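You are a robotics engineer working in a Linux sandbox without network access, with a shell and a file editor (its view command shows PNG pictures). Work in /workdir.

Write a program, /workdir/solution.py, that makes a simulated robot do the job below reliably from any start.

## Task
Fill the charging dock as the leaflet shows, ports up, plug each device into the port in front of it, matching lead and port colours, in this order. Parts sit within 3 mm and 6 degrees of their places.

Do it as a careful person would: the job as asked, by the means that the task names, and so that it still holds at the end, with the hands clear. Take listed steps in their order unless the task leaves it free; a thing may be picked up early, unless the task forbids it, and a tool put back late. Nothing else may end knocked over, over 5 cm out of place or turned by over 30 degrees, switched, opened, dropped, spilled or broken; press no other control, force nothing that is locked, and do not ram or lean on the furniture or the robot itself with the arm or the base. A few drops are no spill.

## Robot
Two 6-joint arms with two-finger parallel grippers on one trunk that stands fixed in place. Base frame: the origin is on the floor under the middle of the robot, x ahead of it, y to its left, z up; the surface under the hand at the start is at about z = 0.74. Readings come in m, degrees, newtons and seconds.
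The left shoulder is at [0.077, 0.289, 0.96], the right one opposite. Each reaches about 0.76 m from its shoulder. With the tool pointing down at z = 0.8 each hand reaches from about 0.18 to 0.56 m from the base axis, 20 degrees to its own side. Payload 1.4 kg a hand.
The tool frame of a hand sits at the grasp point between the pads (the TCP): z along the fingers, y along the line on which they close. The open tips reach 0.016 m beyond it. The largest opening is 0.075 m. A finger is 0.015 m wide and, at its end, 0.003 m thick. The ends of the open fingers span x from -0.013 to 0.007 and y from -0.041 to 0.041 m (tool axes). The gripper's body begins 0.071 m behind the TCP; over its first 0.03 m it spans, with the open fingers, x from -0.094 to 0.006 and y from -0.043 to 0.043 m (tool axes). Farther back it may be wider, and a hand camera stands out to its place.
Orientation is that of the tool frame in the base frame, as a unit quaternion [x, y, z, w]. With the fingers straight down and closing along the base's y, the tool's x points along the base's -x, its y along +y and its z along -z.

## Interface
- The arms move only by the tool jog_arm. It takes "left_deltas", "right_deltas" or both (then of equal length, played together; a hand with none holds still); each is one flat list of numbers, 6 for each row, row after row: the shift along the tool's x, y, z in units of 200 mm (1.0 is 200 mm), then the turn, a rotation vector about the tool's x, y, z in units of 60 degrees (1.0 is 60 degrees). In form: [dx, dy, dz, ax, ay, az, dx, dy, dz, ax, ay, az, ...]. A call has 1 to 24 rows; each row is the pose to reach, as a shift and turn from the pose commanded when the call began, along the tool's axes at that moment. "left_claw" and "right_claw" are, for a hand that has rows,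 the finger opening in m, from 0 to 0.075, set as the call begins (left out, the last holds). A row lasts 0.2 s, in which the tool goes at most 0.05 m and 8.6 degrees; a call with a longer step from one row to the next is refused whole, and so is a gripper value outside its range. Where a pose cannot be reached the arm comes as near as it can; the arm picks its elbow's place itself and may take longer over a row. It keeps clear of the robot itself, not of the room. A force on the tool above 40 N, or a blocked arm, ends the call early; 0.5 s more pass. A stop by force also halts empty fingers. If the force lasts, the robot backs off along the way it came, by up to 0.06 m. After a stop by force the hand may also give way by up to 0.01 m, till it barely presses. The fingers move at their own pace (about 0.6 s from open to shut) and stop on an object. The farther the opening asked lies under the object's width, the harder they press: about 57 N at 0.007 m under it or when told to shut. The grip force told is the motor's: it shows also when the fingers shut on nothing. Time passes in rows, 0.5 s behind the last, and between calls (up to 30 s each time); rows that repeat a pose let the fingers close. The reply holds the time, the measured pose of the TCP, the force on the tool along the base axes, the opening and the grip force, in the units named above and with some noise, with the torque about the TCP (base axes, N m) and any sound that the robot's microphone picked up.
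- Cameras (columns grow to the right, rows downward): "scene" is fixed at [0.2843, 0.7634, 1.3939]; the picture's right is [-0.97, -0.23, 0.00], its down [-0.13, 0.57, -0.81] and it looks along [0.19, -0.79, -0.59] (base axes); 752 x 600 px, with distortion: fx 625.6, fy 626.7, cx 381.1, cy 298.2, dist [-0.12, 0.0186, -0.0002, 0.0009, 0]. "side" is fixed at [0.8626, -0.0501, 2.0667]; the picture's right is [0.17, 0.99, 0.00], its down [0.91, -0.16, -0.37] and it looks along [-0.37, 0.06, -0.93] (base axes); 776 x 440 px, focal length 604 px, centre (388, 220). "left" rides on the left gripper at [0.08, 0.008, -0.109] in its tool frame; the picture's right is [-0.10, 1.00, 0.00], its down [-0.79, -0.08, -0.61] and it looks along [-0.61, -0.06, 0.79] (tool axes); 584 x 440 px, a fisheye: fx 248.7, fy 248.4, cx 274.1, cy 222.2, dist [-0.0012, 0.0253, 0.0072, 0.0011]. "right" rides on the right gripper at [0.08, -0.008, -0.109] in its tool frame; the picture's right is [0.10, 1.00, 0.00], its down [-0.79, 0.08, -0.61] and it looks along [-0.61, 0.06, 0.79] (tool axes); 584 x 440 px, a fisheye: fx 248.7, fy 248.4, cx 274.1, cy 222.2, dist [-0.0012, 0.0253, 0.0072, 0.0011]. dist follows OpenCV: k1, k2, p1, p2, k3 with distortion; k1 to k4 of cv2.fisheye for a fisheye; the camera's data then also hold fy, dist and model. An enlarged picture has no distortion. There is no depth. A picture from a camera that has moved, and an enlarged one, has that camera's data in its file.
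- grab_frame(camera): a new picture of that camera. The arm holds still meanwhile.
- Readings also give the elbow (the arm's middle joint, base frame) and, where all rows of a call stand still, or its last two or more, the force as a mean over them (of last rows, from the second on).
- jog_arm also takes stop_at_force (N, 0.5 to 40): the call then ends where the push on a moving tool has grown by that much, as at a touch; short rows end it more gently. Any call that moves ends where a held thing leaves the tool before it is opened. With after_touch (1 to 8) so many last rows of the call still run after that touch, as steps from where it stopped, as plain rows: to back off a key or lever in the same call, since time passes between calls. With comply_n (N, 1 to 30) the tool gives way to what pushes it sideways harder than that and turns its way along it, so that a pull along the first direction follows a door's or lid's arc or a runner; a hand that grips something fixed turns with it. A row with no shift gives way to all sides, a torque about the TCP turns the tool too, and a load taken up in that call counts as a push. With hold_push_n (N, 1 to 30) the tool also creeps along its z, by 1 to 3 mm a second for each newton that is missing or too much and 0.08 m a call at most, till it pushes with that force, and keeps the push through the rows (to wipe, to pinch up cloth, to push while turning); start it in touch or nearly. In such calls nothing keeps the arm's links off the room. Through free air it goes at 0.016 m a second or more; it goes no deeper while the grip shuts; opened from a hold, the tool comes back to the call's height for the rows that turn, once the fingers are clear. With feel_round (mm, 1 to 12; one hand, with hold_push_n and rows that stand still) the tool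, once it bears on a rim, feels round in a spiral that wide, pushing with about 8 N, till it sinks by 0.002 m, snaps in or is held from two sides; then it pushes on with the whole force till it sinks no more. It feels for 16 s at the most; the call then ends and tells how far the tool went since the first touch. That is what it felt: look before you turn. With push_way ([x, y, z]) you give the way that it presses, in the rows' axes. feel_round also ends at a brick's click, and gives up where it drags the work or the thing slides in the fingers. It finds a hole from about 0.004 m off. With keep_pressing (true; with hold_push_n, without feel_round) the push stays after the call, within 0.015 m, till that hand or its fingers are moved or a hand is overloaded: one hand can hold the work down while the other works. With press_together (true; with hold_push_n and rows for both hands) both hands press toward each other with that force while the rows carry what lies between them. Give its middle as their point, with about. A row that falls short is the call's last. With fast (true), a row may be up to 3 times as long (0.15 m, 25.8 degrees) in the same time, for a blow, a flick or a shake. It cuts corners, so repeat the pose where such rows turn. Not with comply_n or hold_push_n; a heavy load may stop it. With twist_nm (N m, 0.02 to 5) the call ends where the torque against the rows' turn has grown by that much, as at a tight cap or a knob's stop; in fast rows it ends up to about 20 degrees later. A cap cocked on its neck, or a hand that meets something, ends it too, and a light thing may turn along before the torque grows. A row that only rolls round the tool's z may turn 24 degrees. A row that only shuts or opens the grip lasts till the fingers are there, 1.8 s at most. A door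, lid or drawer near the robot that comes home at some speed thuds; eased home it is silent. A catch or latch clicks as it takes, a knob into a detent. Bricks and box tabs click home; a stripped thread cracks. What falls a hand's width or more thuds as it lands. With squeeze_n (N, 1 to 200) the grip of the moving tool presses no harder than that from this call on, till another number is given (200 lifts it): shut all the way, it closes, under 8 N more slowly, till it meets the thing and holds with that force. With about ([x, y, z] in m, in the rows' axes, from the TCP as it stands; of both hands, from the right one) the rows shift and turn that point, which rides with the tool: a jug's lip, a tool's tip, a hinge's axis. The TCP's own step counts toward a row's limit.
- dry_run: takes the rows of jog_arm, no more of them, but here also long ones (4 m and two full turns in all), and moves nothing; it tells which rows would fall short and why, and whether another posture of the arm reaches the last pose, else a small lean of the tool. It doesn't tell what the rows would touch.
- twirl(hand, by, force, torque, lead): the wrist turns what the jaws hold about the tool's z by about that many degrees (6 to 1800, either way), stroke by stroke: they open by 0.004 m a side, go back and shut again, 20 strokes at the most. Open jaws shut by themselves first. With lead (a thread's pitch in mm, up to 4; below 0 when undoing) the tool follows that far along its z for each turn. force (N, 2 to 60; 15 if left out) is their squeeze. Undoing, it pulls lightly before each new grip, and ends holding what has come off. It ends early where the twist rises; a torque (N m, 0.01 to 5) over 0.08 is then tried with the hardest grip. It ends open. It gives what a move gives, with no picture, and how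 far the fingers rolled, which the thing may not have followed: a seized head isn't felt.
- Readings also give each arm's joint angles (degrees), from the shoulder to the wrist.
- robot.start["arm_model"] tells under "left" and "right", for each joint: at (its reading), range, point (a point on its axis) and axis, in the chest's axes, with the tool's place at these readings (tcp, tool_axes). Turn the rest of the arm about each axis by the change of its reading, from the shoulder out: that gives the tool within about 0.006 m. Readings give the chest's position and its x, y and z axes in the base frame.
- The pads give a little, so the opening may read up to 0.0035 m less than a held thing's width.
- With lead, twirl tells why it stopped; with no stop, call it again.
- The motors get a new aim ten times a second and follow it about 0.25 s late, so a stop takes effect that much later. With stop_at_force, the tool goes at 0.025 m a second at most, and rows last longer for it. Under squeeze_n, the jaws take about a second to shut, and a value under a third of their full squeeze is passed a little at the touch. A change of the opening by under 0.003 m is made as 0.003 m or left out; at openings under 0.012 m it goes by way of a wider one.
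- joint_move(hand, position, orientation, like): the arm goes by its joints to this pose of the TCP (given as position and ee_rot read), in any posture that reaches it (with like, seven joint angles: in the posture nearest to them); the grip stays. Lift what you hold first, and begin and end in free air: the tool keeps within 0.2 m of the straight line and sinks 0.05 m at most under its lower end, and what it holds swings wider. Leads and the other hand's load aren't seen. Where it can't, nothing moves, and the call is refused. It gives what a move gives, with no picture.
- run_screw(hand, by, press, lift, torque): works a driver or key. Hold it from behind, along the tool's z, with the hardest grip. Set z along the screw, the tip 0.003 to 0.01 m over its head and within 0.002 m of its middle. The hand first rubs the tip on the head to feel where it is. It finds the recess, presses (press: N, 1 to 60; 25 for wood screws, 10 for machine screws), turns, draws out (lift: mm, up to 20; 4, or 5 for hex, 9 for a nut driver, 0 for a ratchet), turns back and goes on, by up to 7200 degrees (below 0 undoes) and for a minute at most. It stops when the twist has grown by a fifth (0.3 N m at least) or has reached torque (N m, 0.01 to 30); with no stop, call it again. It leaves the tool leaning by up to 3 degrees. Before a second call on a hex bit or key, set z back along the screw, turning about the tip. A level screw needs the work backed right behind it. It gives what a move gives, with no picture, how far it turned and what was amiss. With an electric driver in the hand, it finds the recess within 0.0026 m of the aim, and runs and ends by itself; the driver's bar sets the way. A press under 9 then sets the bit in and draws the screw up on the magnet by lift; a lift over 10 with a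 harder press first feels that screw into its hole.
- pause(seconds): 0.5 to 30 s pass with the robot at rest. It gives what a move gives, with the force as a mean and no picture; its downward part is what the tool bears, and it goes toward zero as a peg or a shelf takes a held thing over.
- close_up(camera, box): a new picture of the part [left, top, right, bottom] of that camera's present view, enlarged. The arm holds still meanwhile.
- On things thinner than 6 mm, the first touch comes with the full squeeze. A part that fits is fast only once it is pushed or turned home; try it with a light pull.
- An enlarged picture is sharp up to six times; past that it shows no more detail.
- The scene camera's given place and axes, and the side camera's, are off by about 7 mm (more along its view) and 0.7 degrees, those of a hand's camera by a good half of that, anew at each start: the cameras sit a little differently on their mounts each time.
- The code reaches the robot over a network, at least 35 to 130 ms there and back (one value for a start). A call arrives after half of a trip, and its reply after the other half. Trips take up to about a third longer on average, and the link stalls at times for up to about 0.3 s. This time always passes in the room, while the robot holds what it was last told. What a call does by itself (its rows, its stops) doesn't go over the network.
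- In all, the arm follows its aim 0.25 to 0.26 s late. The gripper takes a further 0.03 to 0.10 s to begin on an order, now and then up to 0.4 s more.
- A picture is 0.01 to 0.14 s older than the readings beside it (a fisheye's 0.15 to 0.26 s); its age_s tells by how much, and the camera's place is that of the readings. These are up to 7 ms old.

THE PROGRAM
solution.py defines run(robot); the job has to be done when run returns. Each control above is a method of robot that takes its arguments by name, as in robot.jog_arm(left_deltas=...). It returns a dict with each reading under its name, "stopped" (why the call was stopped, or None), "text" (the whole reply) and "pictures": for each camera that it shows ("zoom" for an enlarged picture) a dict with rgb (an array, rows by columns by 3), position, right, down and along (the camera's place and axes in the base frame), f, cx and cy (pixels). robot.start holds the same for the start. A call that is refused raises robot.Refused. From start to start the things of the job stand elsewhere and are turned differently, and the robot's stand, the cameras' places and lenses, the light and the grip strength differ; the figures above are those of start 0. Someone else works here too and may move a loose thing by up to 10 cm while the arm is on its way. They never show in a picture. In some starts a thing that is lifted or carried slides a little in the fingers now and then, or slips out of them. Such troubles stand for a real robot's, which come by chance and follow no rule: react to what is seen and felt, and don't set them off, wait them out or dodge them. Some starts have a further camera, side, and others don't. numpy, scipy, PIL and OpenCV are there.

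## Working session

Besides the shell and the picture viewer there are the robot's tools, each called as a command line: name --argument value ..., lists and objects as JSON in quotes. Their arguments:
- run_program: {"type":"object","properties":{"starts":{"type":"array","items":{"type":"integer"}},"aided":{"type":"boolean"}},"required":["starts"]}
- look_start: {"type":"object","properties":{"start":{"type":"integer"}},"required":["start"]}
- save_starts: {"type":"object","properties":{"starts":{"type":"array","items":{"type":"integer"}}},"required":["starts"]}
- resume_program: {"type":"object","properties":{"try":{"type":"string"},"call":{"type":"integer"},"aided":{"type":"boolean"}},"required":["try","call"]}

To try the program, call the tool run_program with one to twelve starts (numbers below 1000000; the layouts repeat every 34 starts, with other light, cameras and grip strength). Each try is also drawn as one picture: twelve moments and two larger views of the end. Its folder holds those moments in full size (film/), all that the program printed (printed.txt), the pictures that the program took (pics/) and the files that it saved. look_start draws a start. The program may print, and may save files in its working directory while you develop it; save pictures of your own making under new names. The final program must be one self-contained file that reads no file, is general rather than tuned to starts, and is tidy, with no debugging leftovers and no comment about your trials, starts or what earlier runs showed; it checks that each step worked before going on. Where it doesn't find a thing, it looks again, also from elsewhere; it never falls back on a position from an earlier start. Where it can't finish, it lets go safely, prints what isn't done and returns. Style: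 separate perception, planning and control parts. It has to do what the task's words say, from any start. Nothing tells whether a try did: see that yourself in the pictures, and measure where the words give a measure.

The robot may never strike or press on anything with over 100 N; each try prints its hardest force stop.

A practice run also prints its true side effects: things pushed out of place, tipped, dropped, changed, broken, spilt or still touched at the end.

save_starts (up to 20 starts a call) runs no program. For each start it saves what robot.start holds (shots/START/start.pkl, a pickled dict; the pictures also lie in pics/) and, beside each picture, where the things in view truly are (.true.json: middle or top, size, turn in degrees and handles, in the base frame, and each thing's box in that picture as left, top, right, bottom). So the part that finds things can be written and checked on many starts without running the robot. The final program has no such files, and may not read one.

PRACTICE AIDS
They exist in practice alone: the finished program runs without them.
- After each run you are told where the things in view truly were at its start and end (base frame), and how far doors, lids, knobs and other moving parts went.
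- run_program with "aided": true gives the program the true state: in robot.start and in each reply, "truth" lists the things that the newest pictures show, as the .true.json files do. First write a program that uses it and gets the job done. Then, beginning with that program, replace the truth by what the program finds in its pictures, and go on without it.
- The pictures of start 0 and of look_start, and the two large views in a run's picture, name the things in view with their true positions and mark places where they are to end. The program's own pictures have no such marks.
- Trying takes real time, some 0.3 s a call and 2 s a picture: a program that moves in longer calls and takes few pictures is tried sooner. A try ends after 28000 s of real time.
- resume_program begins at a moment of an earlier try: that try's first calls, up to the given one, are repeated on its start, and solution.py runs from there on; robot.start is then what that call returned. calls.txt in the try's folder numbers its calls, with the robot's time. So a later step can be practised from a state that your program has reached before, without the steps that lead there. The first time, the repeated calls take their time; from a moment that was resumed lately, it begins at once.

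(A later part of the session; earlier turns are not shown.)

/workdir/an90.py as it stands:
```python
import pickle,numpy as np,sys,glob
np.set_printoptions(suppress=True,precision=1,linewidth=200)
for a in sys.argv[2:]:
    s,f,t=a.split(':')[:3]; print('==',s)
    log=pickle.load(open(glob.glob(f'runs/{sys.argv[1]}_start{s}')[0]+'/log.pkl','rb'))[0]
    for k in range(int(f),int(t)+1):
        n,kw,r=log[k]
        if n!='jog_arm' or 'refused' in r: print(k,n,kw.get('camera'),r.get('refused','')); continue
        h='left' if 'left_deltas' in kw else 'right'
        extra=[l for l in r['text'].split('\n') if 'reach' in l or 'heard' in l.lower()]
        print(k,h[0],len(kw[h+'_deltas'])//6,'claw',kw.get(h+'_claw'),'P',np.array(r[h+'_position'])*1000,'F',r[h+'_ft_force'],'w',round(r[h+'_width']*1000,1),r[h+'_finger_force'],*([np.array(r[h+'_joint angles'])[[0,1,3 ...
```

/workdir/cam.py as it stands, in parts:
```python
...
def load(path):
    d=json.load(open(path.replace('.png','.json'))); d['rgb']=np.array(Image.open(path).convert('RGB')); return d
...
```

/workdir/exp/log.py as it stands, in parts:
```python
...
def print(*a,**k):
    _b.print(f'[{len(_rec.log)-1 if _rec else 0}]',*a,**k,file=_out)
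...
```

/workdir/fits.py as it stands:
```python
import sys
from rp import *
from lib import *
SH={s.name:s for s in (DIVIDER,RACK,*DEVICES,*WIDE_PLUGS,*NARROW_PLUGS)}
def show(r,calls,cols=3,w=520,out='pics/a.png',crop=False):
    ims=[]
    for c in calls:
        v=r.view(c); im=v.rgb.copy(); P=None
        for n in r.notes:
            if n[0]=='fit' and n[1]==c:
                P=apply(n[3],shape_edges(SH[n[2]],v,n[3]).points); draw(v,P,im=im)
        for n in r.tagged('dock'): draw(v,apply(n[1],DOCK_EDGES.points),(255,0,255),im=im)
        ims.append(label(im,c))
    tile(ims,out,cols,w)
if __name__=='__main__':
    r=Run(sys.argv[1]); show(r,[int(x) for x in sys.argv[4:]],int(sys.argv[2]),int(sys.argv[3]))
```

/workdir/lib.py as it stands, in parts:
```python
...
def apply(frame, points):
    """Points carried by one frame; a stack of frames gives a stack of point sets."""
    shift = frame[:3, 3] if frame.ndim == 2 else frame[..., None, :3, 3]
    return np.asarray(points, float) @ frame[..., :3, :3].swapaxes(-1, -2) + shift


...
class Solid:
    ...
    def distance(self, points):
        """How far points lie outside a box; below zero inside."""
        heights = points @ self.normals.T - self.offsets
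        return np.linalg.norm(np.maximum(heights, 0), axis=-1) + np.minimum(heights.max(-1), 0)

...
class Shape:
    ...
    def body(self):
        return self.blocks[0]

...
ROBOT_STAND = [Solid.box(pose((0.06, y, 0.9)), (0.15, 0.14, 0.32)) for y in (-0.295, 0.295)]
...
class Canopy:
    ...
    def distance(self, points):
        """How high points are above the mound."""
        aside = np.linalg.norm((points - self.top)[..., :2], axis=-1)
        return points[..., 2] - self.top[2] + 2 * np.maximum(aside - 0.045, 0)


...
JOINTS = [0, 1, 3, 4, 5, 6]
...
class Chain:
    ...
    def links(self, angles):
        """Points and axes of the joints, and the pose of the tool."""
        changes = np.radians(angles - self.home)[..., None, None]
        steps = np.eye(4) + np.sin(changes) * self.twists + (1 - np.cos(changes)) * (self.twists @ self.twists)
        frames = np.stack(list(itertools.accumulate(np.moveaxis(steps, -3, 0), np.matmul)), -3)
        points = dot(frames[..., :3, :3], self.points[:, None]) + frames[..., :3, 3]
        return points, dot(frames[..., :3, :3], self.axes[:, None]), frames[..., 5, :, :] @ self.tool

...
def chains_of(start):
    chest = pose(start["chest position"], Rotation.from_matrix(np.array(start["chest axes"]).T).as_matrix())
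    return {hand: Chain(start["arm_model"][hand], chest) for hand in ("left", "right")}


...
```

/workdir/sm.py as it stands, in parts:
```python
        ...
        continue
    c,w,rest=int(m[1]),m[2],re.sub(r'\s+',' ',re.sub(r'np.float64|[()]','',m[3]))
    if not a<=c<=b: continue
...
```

```bash
cd /workdir && cat src/52_calib.py; grep -n 'chain\.\(solve\|forward\|slack\|links\|bearing\)' src/*.py | cut -c1-190; sed -n 1,75p src/58_places.py
```

```text
class Calibration:
    """Learns, from sightings of the dock, where a hand truly is for a given reading.

    It estimates the seat of the camera, the seat of the arm, and each joint's zero and sag.
    """

    PRIOR = np.r_[spreads(4, 0.45), spreads(8, [1.0, 1.2, 0.5]), np.radians([0.8, 0.8, 1.2, 2, 2, 2.5]),
                  np.radians([1e-3, 0.1, 0.2, 0.4, 0.8, 0.5])]
    WOBBLE = spreads(0.45, 0.1)
    LINK_MIDDLES = np.array([[0, 0.5, 0.5, 0, 0, 0], [0, 0, 0.5, 0.5, 0, 0], [0, 0, 0, 0, 1, 0]])
    HAND_MIDDLES = np.array([(-0.044, 0, -0.16), (-0.04, 0, -0.1)])
    BORNE = np.triu(np.ones((6, 5)), -1) * [1.0, 0.9, 0.45, 0.4, 0.6]

    def __init__(self, chain, nominal_mount):
        self.chain, self.nominal_mount = chain, nominal_mount
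        self.values = np.zeros(len(self.PRIOR))
        self.covariance = np.diag(self.PRIOR ** 2)
        self.sightings, self.seats = [], []

    @property
    def mount(self):
        """The camera's pose in the tool frame."""
        return nudged(self.nominal_mount, self.values[:6])

    def posture(self, reading):
        """The joint angles behind a reading, and the torques that the arm's weight puts on them."""
        angles = self.chain.solve(reading)[0]
        points, axes, tool = self.chain.links(angles)
        places = np.concatenate([self.LINK_MIDDLES @ points, apply(tool, self.HAND_MIDDLES)], -2)
        levers = np.cross(places[..., None, :, :] - points[..., None, :], -9.81 * Z)
        torques = dot(dot(levers, axes[..., None, :]), self.BORNE)
        return angles, torques, inverse(tool) @ reading

    def bent(self, posture):
        """Points and axes of the joints, and the pose of the tool, as they truly are."""
        angles, torques, remainder = posture
        root = pose(self.chain.root)
        seat = nudged(root, self.values[6:12]) @ inverse(root)
        points, axes, tool = self.chain.links(angles + np.degrees(self.values[12:18] + self.values[18:] * torques))
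        return apply(seat, points), axes @ seat[:3, :3].T, seat @ tool @ remainder

    def true_tool(self, reading):
        return self.bent(self.posture(reading))[2]

    def displacement(self):
        """How far the hand truly is from its reading, right before the robot's stand."""
        reading = pose((0.22, 0.25 * self.chain.side, 0.82), DOWN)
        return (self.true_tool(reading) - reading)[:3, 3]

    def reading_for(self, tool):
        reading = tool
        for _ in range(3):
            reading = reading @ inverse(self.true_tool(reading)) @ tool
        return reading

    def camera_and_slopes(self, posture):
        points, axes, tool = self.bent(posture)
        camera = tool @ self.mount
        joints = np.vstack([np.cross(axes, camera[:3, 3] - points) @ camera[:3, :3], axes @ camera[:3, :3]])
        joints = np.hstack([joints[:6], joints[6:]]).T
        return camera, np.hstack([np.eye(6), adjoint(inverse(camera) @ pose(self.chain.root)), joints, joints * posture[1]])

    def add_sighting(self, reading, camera, dock, information):
        """Takes in a camera pose that was measured against the dock."""
        carry = adjoint(inverse(camera) @ dock)
        noise = carry @ np.linalg.inv(information + np.diag(spreads(100, 30) ** -2)) @ carry.T
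        self.sightings.append((self.posture(reading), camera, np.linalg.inv(noise + np.diag(self.WOBBLE ** 2))))
        self.refit(3 if len(self.sightings) < 8 else 1)

    def add_seat(self, mount, information):
        """Takes in a camera seat that was measured against the fingers."""
        self.seats.append((mount, information))
        self.refit(2)

    def refit(self, rounds):
        for _ in range(rounds):
            normal = np.diag(self.PRIOR ** -2.0)
            pull = -normal @ self.values
            for mount, information in self.seats:
                normal[:6, :6] += information
                pull[:6] += information @ gap(self.mount, mount)
            for posture, measured, information in self.sightings:
                camera, slopes = self.camera_and_slopes(posture)
                error = gap(camera, measured)
                expected = np.linalg.inv(information) + slopes @ self.covariance @ slopes.T
                trust = 1 / (1 + (error @ np.linalg.solve(expected, error) / 40) ** 2)
                normal += trust * slopes.T @ information @ slopes
                pull += trust * slopes.T @ information @ error
            self.values = self.values + np.linalg.solve(normal, pull)
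        self.covariance = np.linalg.inv(normal)

src/52_calib.py:29:        angles = self.chain.solve(reading)[0]
src/52_calib.py:30:        points, axes, tool = self.chain.links(angles)
src/52_calib.py:41:        points, axes, tool = self.chain.links(angles + np.degrees(self.values[12:18] + self.values[18:] * torques))
src/54_plan.py:53:        return self.chain.slack(self.calibration.reading_for(tools))
src/54_plan.py:78:        joints, axes, _ = self.chain.links(self.chain.solve(tools)[0])
src/54_plan.py:98:        coarse = self.chain.forward(np.linspace(start, goal, 13))
src/54_plan.py:101:        return self.chain.forward(np.linspace(start, goal, count + 1)[1:])
src/54_plan.py:125:        nodes = self.chain.solve(ends)[0]
src/54_plan.py:152:        a, b = self.chain.solve(ends)[0]
src/54_plan.py:155:        tools = np.concatenate([above, self.chain.forward(np.clip(angles, *self.chain.limits.T))])
src/54_plan.py:157:        return self.chain.solve(tools[self.clearance(tools, *setting) > self.MARGIN][:80])[0]
src/56_grip.py:112:        slack, hopeful = np.zeros(tilts.shape), (tilts < [[place.most_tilt] for place in places]) & (planner.chain.slack(tools) > -15)
src/56_grip.py:137:        return self.WINDING_FEE * np.sum(((chain.solve(tools)[0] - chain.solve(start)[0]) / 130) ** 2, -1)
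src/56_grip.py:191:        hopeful = (flanks > 0) & (tools[:, 2, 2] < 0.3) & (planner.chain.slack(tools) > 0)
src/70_arm.py:83:            tools = self.chain.forward(self.angles + np.c_[bends] * (0, -0.55, 1, 0, 0, 0))
src/72_eyes.py:97:        angles = arm.chain.solve(tools)[0] * Planner.EFFORT
src/72_eyes.py:98:        effort = lambda: np.linalg.norm(angles - arm.chain.solve(arm.tool)[0] * Planner.EFFORT, axis=-1)
src/80_hands.py:46:        return self.arm.chain.bearing(frame @ self.grip.tool, frame[:3, 3], forces)


def table_places(part, stances, spots, yaws):
    """Places where a part rests on the table."""
    return [Place(frame, fee=1.0) for stance in stances for spot in spots for frame in resting(part.shape, stance, spot, yaws)]


def spots_near(scene, part, point, count):
    """The free spots, handy for the arms, that are nearest to a point and have room for a part."""
    spots = scene.free_spots(part, part.shape.size[0 if part.standing else 2] / 2 + 14 * MM)
    spots = spots[(spots[:, 0] > 0.24) & (spots[:, 0] < 0.56) & (np.abs(spots[:, 1]) < 0.46)]
    return spots[np.argsort(np.linalg.norm(spots[:, :2] - point, axis=1))[:2 * count:2]]


def meetings(lead, count):
    """Places in the air, near a lead's port, at which a plug can change hands: best with its tail toward the rest of the lead."""
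    port = lead.port.frame[:3, 3]
    spot = port + 0.15 * unit(((0.3, 0, 0) - port) * (1, 1, 0))
    spot = np.array([max(spot[0], 0.32), spot[1], 0.93])
    homeward = unit((lead.waiting_spot if len(lead.loose_plugs) > 1 else port) - spot)
    rotations = Rotation.random(count, random_state=0).as_matrix()
    return [Place(frame, fee=1.5 * max(-frame[:3, 2] @ homeward, 0) ** 2) for frame in pose(spot, rotations[rotations[:, 2, 2] > -0.3])]


def stopovers(scene, part, goals):
    """Places where a part can wait for another grip."""
    shape, places = part.shape, []
    if shape is DIVIDER:
        places = scene.empty(scene.slots + scene.rack_slots[1:])
    elif shape is DEVICES[0]:
        places = scene.empty(scene.rack_slots[:1])
    elif shape.has_port:
        places = table_places(part, STANDING, spots_near(scene, part, (0.34, 0), 45), np.arange(0, 180, 45.0))
    if not part.standing:
        places += table_places(part, LYING, spots_near(scene, part, (0.34, 0), 40)[::4], np.arange(0, 360, 30.0))
    return [place for place in places if place not in goals]


def itinerary(scene, part, goals, relays, planners, obstacles):
    """A part's way to some goals, with up to `relays` changes of grip: a plug changes hands, anything else is set down."""
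    if relays and part.shape.is_plug:
        return Passing(part, goals, meetings(scene.lead_of(part), 1500 if relays < 3 else 6000), relays, planners, obstacles)
    return Itinerary(part, goals, stopovers(scene, part, goals) if relays else [], relays, planners, obstacles)


def aside_places(scene, part, points):
    """Places on the table where a device stands well away from some points."""
    spots = spots_near(scene, part, (0.34, 0.3), 200)
    away = np.linalg.norm(spots[:, None, :2] - np.array(points)[:, :2], axis=-1).min(1)
    return table_places(part, STANDING, spots[away > min(0.24, away.max() - 0.04)][:30], np.arange(0, 180, 45.0))


def lay_bys(scene, plug, grip):
    """Places to leave a held plug: best flat on the table by its lead's waiting spot, with its tail toward the port."""
    lead, places = scene.lead_of(plug), []
    stances = [*LYING, hand_rotation(0, 15) @ grip.tool[:3, :3].T]
    for place in table_places(plug, stances, spots_near(scene, plug, lead.lay_by[:2], 6), np.arange(0, 360, 30.0)):
        tail, tip = place.frame[:3, 2:].T
        fee = 2 * tail @ lead.outward + 3 * abs(tail[2]) + np.linalg.norm(tip - lead.lay_by) / 0.03
        places += [Place(shifted(place.frame, (plug.shape.tip * max(tail[2], 0) + drop * MM) * Z), fee=fee + drop / 4) for drop in (0, 10, 20)]
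    return places


def cage(scene, plug, planners):
    """The hand, and its grip, whose open fingers get most easily to either side of a seated plug across the device; or None."""
    plan = Itinerary(plug, [plug.place], [], 0, planners, scene.solids(plug))
    ways = [(hand, grip) for hand, grip in plan.ways if grip.width == plug.shape.size[1]]
    efforts = np.array([plan.efforts_at([Place(plug.frame, plug.depth)], *way, CAGE_PLAY)[0, 0] for way in ways])
    return ways[efforts.argmin()] if np.isfinite(efforts.min()) else None


def hoisting(lead, planner, tool):
    """Tool poses that lift a lead by its wide plug till it hangs free, and lower its other end onto the waiting spot."""
    yaws, tilts, _ = lattice(range(-180, 180, 15), range(0, 91, 10), [0]).T
    for spot, height in ((lead.port.frame[:3, 3] - 0.04 * X, 1.17), (lead.waiting_spot, 1.17), (lead.lay_by, 0.97)):
```

```bash
cd /workdir && cat > an92.py <<'E'
import pickle,glob,numpy as np,sys
from lib import *
np.set_printoptions(suppress=True,precision=0,linewidth=200)
def seg(a,b,n=12): return a+np.linspace(0,1,n)[:,None]*(b-a)
rows=[];body=[]
for d in sorted(glob.glob('runs/048*')+glob.glob('runs/036*')+glob.glob('runs/029*')):
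    log=pickle.load(open(d+'/log.pkl','rb'))[0]; ch=chains_of(log[0][2])
    for k,(n,kw,r) in enumerate(log):
        if n!='jog_arm' or 'refused' in r: continue
        ev='A' if 'the other arm' in r['text'] else 'B' if "robot's body" in r['text'] else ''
        if not ev and (k%3): continue
        P={}
        for h in ch:
            pts,ax,tool=ch[h].links(np.array(r[h+'_joint angles'])[JOINTS]); cr=(tool@ch[h].crossing)[:3]
            P[h]=dict(upper=seg(pts[1],pts[2]),fore=seg(pts[2],pts[3]),drop=seg(pts[3],cr,4),motor=seg(cr,cr+0.06*ch[h].side*ax[4],3),wrist=seg(cr,apply(tool,(-0.044,0,-0.09)),5),cam=apply(tool,[(0.087,0,-0.118)]),tip=apply(tool,[(0,0,0.01)]))
        ds=sorted((np.linalg.norm(a[:,None]-b,axis=-1).min()*1000,i,j) for i,a in P['left'].items() for j,b in P['right'].items() if not(i in('tip','cam','wrist') and j in ('tip','cam','wrist')))
        rows.append((ds[0][0],ev,d[-11:],k,[(int(x),i,j) for x,i,j in ds[:3]]))
        h='left' if 'left_deltas' in kw else 'right'
        bs=sorted((ROBOT_STAND[2].distance(a).min()*1000,i,a[ROBOT_STAND[2].distance(a).argmin()]*1000) for i,a in P[h].items() if i in('tip','cam','wrist'))
        body.append((bs[0][0],ev,d[-11:],k,[(int(x),i,p) for x,i,p in bs[:2]]))
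print('events');last=None
for r in rows:
    if r[1]=='A' and not(last and last[2]==r[2] and r[3]-last[3]<12): print(r[2:])
    if r[1]=='A': last=r
print('closest without')
seen=set()
for r in sorted(rows,key=lambda r:r[0]):
    if r[1]!='A' and (r[2],r[3]//40) not in seen and len(seen)<22: seen.add((r[2],r[3]//40)); print(r[2:])
print('body events')
for r in body:
    if r[1]=='B': print(r[2:])
print('closest without');seen=set()
for r in sorted(body,key=lambda r:r[0]):
    if r[1]!='B' and (r[2],r[3]//20) not in seen and len(seen)<16: seen.add((r[2],r[3]//20)); print(r[2:])
E
python3 an92.py | sed 's/array//g'
```

```text
events
('029_start63', 702, [(88, 'motor', 'fore'), (135, 'motor', 'upper'), (140, 'wrist', 'fore')])
('029_start69', 835, [(129, 'motor', 'fore'), (150, 'wrist', 'fore'), (156, 'motor', 'upper')])
('036_start77', 729, [(98, 'motor', 'fore'), (115, 'wrist', 'fore'), (137, 'drop', 'fore')])
('048_start82', 937, [(132, 'motor', 'fore'), (144, 'wrist', 'fore'), (146, 'motor', 'upper')])
('048_start82', 1374, [(102, 'tip', 'drop'), (102, 'tip', 'motor'), (106, 'wrist', 'motor')])
('048_start85', 1247, [(105, 'wrist', 'motor'), (105, 'tip', 'drop'), (105, 'tip', 'motor')])
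('048_start85', 1483, [(92, 'tip', 'drop'), (92, 'tip', 'motor'), (99, 'wrist', 'motor')])
('048_start85', 1629, [(73, 'tip', 'motor'), (99, 'tip', 'drop'), (107, 'wrist', 'motor')])
('048_start91', 1123, [(134, 'motor', 'fore'), (153, 'motor', 'upper'), (160, 'wrist', 'fore')])
closest without
('048_start85', 1929, [(73, 'tip', 'motor'), (75, 'tip', 'drop'), (123, 'tip', 'fore')])
('048_start85', 1917, [(78, 'tip', 'drop'), (78, 'tip', 'motor'), (126, 'wrist', 'motor')])
('036_start77', 765, [(86, 'motor', 'cam'), (117, 'drop', 'cam'), (177, 'fore', 'cam')])
('048_start91', 1302, [(87, 'tip', 'motor'), (91, 'tip', 'drop'), (137, 'wrist', 'motor')])
('048_start93', 1317, [(87, 'tip', 'motor'), (97, 'tip', 'drop'), (129, 'wrist', 'motor')])
('029_start68', 1053, [(87, 'motor', 'cam'), (118, 'drop', 'cam'), (168, 'fore', 'cam')])
('036_start77', 717, [(90, 'motor', 'cam'), (122, 'drop', 'cam'), (180, 'fore', 'cam')])
('029_start68', 765, [(92, 'motor', 'tip'), (126, 'drop', 'tip'), (154, 'motor', 'wrist')])
('048_start93', 513, [(92, 'motor', 'tip'), (106, 'drop', 'tip'), (128, 'motor', 'wrist')])
('048_start89', 846, [(92, 'motor', 'cam'), (122, 'drop', 'cam'), (182, 'fore', 'cam')])
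('036_start76', 762, [(93, 'tip', 'motor'), (127, 'tip', 'drop'), (150, 'wrist', 'motor')])
('036_start70', 1470, [(94, 'motor', 'cam'), (127, 'drop', 'cam'), (183, 'fore', 'cam')])
('036_start76', 759, [(94, 'tip', 'motor'), (125, 'tip', 'drop'), (147, 'wrist', 'motor')])
('048_start84', 1305, [(95, 'tip', 'motor'), (103, 'tip', 'drop'), (117, 'wrist', 'motor')])
('048_start82', 1485, [(95, 'tip', 'motor'), (114, 'tip', 'drop'), (151, 'tip', 'fore')])
('036_start71', 531, [(95, 'motor', 'tip'), (103, 'drop', 'tip'), (145, 'motor', 'wrist')])
('029_start67', 852, [(96, 'cam', 'motor'), (124, 'cam', 'drop'), (186, 'cam', 'fore')])
('048_start85', 1623, [(97, 'tip', 'motor'), (118, 'tip', 'drop'), (128, 'wrist', 'motor')])
('036_start71', 981, [(97, 'motor', 'tip'), (138, 'drop', 'tip'), (149, 'motor', 'wrist')])
('048_start86', 1494, [(98, 'motor', 'tip'), (135, 'drop', 'tip'), (135, 'motor', 'wrist')])
('048_start82', 1155, [(98, 'tip', 'drop'), (98, 'tip', 'motor'), (146, 'wrist', 'motor')])
('036_start76', 1053, [(99, 'tip', 'motor'), (134, 'tip', 'drop'), (167, 'wrist', 'motor')])
body events
('036_start74', 879, [(108, 'cam', ([ 273., -286.,  797.])), (153, 'wrist', ([ 315., -286.,  930.]))])
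('036_start74', 880, [(108, 'cam', ([ 273., -287.,  797.])), (153, 'wrist', ([ 316., -287.,  930.]))])
('036_start74', 881, [(108, 'cam', ([ 273., -288.,  797.])), (154, 'wrist', ([ 316., -288.,  930.]))])
('036_start76', 769, [(116, 'cam', ([ 281., -125.,  796.])), (158, 'wrist', ([ 321., -122.,  930.]))])
('048_start85', 78, [(43, 'tip', ([109.,  86., 944.])), (104, 'cam', ([ -30.,   52., 1004.]))])
('048_start85', 104, [(39, 'tip', ([ 93.,  33., 939.])), (96, 'cam', ([-47.,  67., 997.]))])
('048_start85', 105, [(42, 'tip', ([120.,  17., 942.])), (109, 'cam', ([ -19.,   29., 1009.]))])
('048_start85', 149, [(45, 'tip', ([103., -12., 946.])), (142, 'cam', ([ -16.,  -25., 1043.]))])
('048_start85', 185, [(50, 'tip', ([ 84.,  33., 950.])), (107, 'cam', ([ -42.,  -36., 1007.]))])
('048_start85', 240, [(52, 'tip', ([ 98.,  60., 953.])), (98, 'cam', ([-50.,  66., 999.]))])
('048_start85', 241, [(55, 'tip', ([116.,  44., 955.])), (111, 'cam', ([ -28.,   33., 1011.]))])
closest without
('048_start82', 1416, [(8, 'cam', ([ 172., -363.,  904.])), (84, 'tip', ([ 249., -293.,  790.]))])
('029_start60', 1014, [(16, 'cam', ([ 182., -132.,  811.])), (79, 'wrist', ([ 233., -128.,  941.]))])
('029_start60', 1020, [(17, 'cam', ([ 183., -132.,  773.])), (68, 'wrist', ([ 233., -129.,  903.]))])
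('029_start56', 411, [(21, 'cam', ([ 187., -386.,  876.])), (68, 'tip', ([ 233., -458.,  746.]))])
('036_start70', 1455, [(22, 'cam', ([ 187., -189.,  880.])), (122, 'tip', ([ 288., -116.,  787.]))])
('036_start77', 699, [(22, 'cam', ([ 187., -167.,  878.])), (130, 'tip', ([ 295., -106.,  785.]))])
('036_start70', 1461, [(22, 'cam', ([ 188., -187.,  863.])), (122, 'wrist', ([ 283., -124.,  934.]))])
('036_start77', 708, [(22, 'cam', ([ 188., -171.,  841.])), (120, 'wrist', ([ 282., -115.,  928.]))])
('036_start72', 603, [(23, 'cam', ([ 188., -224.,  900.])), (89, 'tip', ([ 255., -161.,  776.]))])
('029_start57', 861, [(25, 'cam', ([ 190., -145.,  846.])), (135, 'wrist', ([ 294., -146.,  940.]))])
('048_start82', 1527, [(25, 'cam', ([168., -48., 925.])), (94, 'wrist', ([186.,  74., 992.]))])
('029_start57', 858, [(25, 'cam', ([ 191., -136.,  879.])), (146, 'wrist', ([ 301., -144.,  954.]))])
('048_start91', 945, [(26, 'cam', ([ 191., -200.,  800.])), (91, 'wrist', ([ 255., -158.,  916.]))])
('029_start66', 783, [(26, 'cam', ([ 191., -304.,  882.])), (91, 'tip', ([ 256., -249.,  752.]))])
('029_start68', 69, [(27, 'cam', ([192., 216., 825.])), (90, 'wrist', ([235., 202., 957.]))])
('029_start68', 606, [(27, 'cam', ([ 192., -391.,  870.])), (75, 'tip', ([ 240., -315.,  743.]))])
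```

```bash
cd /workdir && awk -F'[][]' '$2>=225 && $2<=660' runs/048_start83/out.txt | grep -v '  home\|anchor\|find s\|find big\|rack 0' | sed 's/np.float64//g; s/array//g' | cut -c1-190 | head -90
```

```text
[231]   tap [ 0.45 -0.78] [ 1.01 -1.27 -0.75 -0.05 -0.25 -0.12] [ 2.8  2.2 11.4]
[240]   tap [0.9 0. ] [ 1.49 -0.97 -0.69 -0.16 -0.02 -0.14] [-1.1 -0.3  8. ]
[248]   tap [-0.45  0.78] [ 0.12 -0.5  -5.2  -0.41 -0.02 -0.07] [-0.2 -1.2  0.9]
[249]   down [-0.56 -1.05  0.27 -0.16 -0.58 -0.14] [5.7 1.5 6.9]
[253]   measure divider 0.8 32 1.0 [-0.05 -0.03 -0.03 -0.41 -0.06  0.11]
[253] PICK divider 7.0 left [ -4.6 -53.    0. ] 0.016
[257]   measure divider 0.89 40 0.96 [ 0.1   0.15  0.29 -0.05 -0.47  0.5 ]
[260]   gripped 4.0 4.500000000000001 [-0.5  0.3 -0.1]
[261] PUT 0.3 True [556.23 -93.89 760.  ]
[267]   gauge divider 3 0.74 104 1.0 [-0.81  0.26  0.38  0.57  0.46  0.25]
[267]   align [-1.37  2.65 10.13  0.94  0.78 -0.24]
[274]   gauge divider 3 0.72 101 1.0 [-0.59  0.15  0.66  0.18  0.59 -0.04]
[277]   tap [0. 0.] [ 0.38  0.53 -6.26  0.54 -0.09 -0.27] [ 3.7 -3.1 -0.6]
[278]   down [ 1.8   1.34  0.13  0.29 -1.03 -0.03] [ 1.9 -5.5  7. ]
[282]   measure divider 0.79 33 1.0 [ 0.04 -0.32 -0.16 -0.36 -0.53  0.23]
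[282] ROOM big battery pack 1
[282] PICK big battery pack 6.4 right [ -1.02 -20.04  -0.04] 0.016
[287]   measure big battery pack 0.88 106 1.0 [ 0.88  0.37 -0.38  0.16 -0.23  0.38]
[290]   gripped 25.6 26.000000000000004 [0.1 0.2 0.1]
[291] PUT 1.2 True [310. -44. 740.]
[295]   gauge big battery pack 1 0.92 89 0.92 [-0.71  0.08 -0.08  0.12  0.44  0.03]
[295]   align [0.23 1.66 9.95 0.27 0.25 0.17]
[296]   down [-1.11  1.53 -0.7  -0.04 -0.95  0.36] [ 2.3  0.2 10.6]
[300]   measure big battery pack 0.91 109 0.89 [ 0.03  1.86 -0.25  0.18 -0.25  0.34]
[300] PICK divider 6.3 left [ -4.6 -40.    0. ] 0.016
[305]   measure divider 0.82 36 0.94 [-0.17 -0.14 -0.17 -0.16  0.32  0.47]
[309]   gripped 4.0 4.500000000000001 [-2.5  0.4  0.4]
[310] PUT 0.4 True [556.4  -37.89 760.  ]
[313]   gauge divider 1 0.73 32 1.0 [ 0.49  0.25  0.59  0.48 -0.11  0.27]
[313]   align [-1.48  0.06  7.96  0.7   0.35  0.1 ]
[318]   gauge divider 1 0.8 35 1.0 [ 0.04  0.08  0.06  0.19 -0.02 -0.13]
[321]   tap [0. 0.] [ 0.74  0.64 -6.07  0.02 -0.07 -0.08] [ 4.5 -4.8 -0.7]
[322]   down [ 0.54 -0.39 -0.09 -0.29 -0.48 -0.2 ] [ 6.1 -5.5  4.5]
[326]   measure divider 0.68 28 1.0 [ 0.16 -0.22  0.25 -0.   -0.33  0.04]
[326] PICK divider 10.9 left [-94.6 -40.   -0. ] 0.016
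[330]   measure divider 0.71 37 0.0 [-0.01  0.04  0.3  -1.1   0.13 -0.3 ]
[332]   measure divider 0.68 30 0.19 [-0.16  0.01  0.09  0.34 -0.05  0.83]
[334]   measure divider 0.93 25 0.08 [-0.13  0.15 -0.02 -0.13 -0.29 -0.03]
[336]   measure divider 0.71 37 0.0 [ 0.15  0.    0.32 -0.87  0.36 -0.15]
[340]   gripped 55.1 55.5 [ 6.5 -0.8 -0.2]
[341] PUT 1.7 True [556.57  18.11 760.  ]
[344]   gauge divider 1 0.0 0 0.0 [-0.  0.  0.  0.  0.  0.]
[344] SETBACK the divider is not in the hand as it should be
[345] PUT 4.7 True [556.57  18.11 760.  ]
[349]   gauge divider 1 0.0 0 0.0 [ 0.  0.  0. -0.  0.  0.]
[349] SETBACK the divider is not in the hand as it should be
[350] ASIDE divider 1.2 [393.89  40.01 740.1 ] [ 0. -0.  1.]
[383] find divider [((0.86), ([392.76,  35.45, 798.04])), ((0.78), ([422.42,  40.  , 767.74])), ((0.38), ([752.86, 122.49, 782.98]))]
[386]   measure divider 0.78 58 1.0 [-1.04  4.34 -1.93  4.82 -3.81  1.1 ]
[390]   measure divider 0.97 72 1.0 [-0.92  0.15  0.58  0.43  5.94  0.1 ]
[392]   measure divider 0.95 70 1.0 [ 0.42 -0.88  0.53 -0.46 -0.45 -0.42]
[392] ROOM big battery pack 1
[392] PICK big battery pack 6.5 left [-134.56  -20.09    0.19] 0.016
[395]   measure big battery pack 0.89 107 1.0 [-2.07 -0.94 -0.28  0.23  0.18 -0.46]
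[398]   gripped 25.6 26.000000000000004 [-0.5  0.4 -0.5]
[399] PUT 1.2 True [422. 376. 740.]
[403]   gauge big battery pack 1 0.86 85 1.0 [ 1.38  0.76 -0.48  0.45 -0.44  0.21]
[403]   align [ 1.81  1.69  7.67  0.57 -0.28 -0.15]
[404]   down [ 0.93  1.48 -1.7  -0.07  0.98 -0.24] [ 1.4  0.6 11. ]
[408]   measure big battery pack 0.79 95 1.0 [ 1.59 -0.05 -0.36 -0.16 -0.02 -0.15]
[408] PICK divider 14.6 left [  0.27 -45.35  -0.35] 0.016
[409] SETBACK no free way for the arm
[435] find divider [((0.54), ([482.67, -97.59, 738.9 ])), ((0.49), ([470.48, -53.58, 775.5 ])), ((0.37), ([515.19, -85.84, 763.38]))]
[438]   measure divider 0.88 15 0.0 [-7.69 -7.66  9.39 -8.32  9.32 -3.52]
[441]   measure divider 1.0 21 0.0 [ 1.5  -0.77  2.17 -1.43 -3.3  -1.07]
[444]   measure divider 0.88 15 0.0 [-5.81 -7.71 -6.34  9.75  1.15  4.6 ]
[449]   measure divider 0.71 15 0.0 [-2.62 -3.02  7.91 14.78 -7.62  0.2 ]
[451]   measure divider 0.5 16 1.0 [ 7.73  5.13 -5.39  1.95 13.46 -3.06]
[454]   measure divider 1.0 21 0.0 [11.01  1.26 -4.44 -1.5  -8.02  4.12]
[456]   measure divider 0.92 12 0.0 [ 2.12  1.53  1.41  0.18 -0.67  0.73]
[458]   measure divider 0.64 16 0.0 [ 15.09 -28.47   8.31  -9.23  -7.     6.64]
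[460]   measure divider 0.64 7 0.0 [ 2.4   1.2   0.91  0.22 -0.81  0.88]
[464]   measure divider 0.52 17 0.0 [-23.48  -8.28 -20.6   -9.6    4.88   9.86]
[466]   measure divider 0.69 9 0.0 [ 0.54  2.21  1.51  0.8  -3.08  3.36]
[468]   measure divider 1.0 8 0.0 [ -5.78  -6.71  -7.57 -11.22  15.84   9.23]
[470]   measure divider 0.26 14 0.34 [ -7.98 -16.52  -7.26   0.76  -2.56   5.24]
[472]   measure divider 0.24 9 0.12 [ -1.03 -21.9    3.4   -7.77  13.04   7.65]
[474]   measure divider 0.4 23 0.6 [ -5.26 -21.2   23.64 -14.45 -14.92  19.26]
[479]   measure divider 0.19 10 0.41 [-10.19 -24.44  -7.41  -4.65   7.47   2.75]
[482]   measure divider 0.45 10 0.5 [ 18.23 -13.96   4.98 -20.1  -16.35  21.33]
[484]   measure divider 0.21 6 0.0 [ -4.99  -6.47   3.09   0.71  -4.32 -20.55]
[486]   measure divider 0.41 26 0.42 [-15.91  -4.63  25.76   5.44  -8.45  -1.16]
[488]   measure divider 0.32 24 0.58 [  2.79   5.86   9.54   4.24 -13.38   9.94]
[488] SETBACK the divider is nowhere to be seen
[509] find divider [((0.21), ([670.39, 557.13, 749.83])), ((0.2), ([662.65, 576.17, 767.78])), ((0.2), ([663.22, 576.66, 767.79]))]
[511]   measure divider 0.39 29 0.77 [15.42  8.82 -4.43  0.78 -4.2  -5.14]
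[514]   measure divider 0.4 20 0.5 [ -1.24 -15.82  20.92  -2.85  -2.04  10.24]
[516]   measure divider 0.39 22 0.0 [-18.37  -4.68  19.15  -6.35  -0.83   5.84]
[518]   measure divider 0.46 34 0.67 [  7.32   9.93  -2.61 -22.45 -20.22   4.32]
[520]   measure divider 0.31 23 1.0 [-3.67  5.63 16.26  5.97  1.53 -0.84]
```

```bash
cd /workdir && python3 fits.py 048_start83 3 480 326 330 334 344 349 390; python3 an90.py 048 83:338:345:j | cut -c1-200
```

```text
== 83
338 l 14 claw None P [558.8 136.7 800.3] F [1.6, -0.2, 0.6] w 71.6 0.0 [ 10.2  60.7  56.9  54.7  50.4 -82.2] 
339 l 10 claw None P [556.7 136.  798.9] F [3.0, -0.5, 0.7] w 71.6 0.1 [ 10.4  60.2  58.1  53.9  50.7 -81.9] 
340 l 4 claw 0.0 P [556.4 135.2 799. ] F [6.5, -0.8, -0.2] w 55.1 54.2 [ 10.5  60.1  58.3  53.8  50.7 -81.9] 
341 l 10 claw None P [556.8 136.4 837.7] F [-2.2, -1.0, -0.7] w 55.1 53.9 [ 10.4  57.7  53.8  60.8  50.7 -82. ] 
342 l 17 claw None P [551.1  10.1 855.4] F [-10.7, 4.3, -1.4] w 55.1 53.8 [ 23.9  60.7  45.4  52.4  54.4 -59.6] 
343 l 6 claw None P [549.9   9.  842.1] F [2.5, -0.6, 1.2] w 55.1 53.9 [ 24.1  61.   48.   49.6  54.4 -59.4] 
344 close_up left 
345 l 4 claw 0.0 P [549.9   9.  842.1] F [2.3, -0.6, 1.3] w 55.1 54.4 [ 24.1  61.   48.   49.6  54.4 -59.4] 
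```

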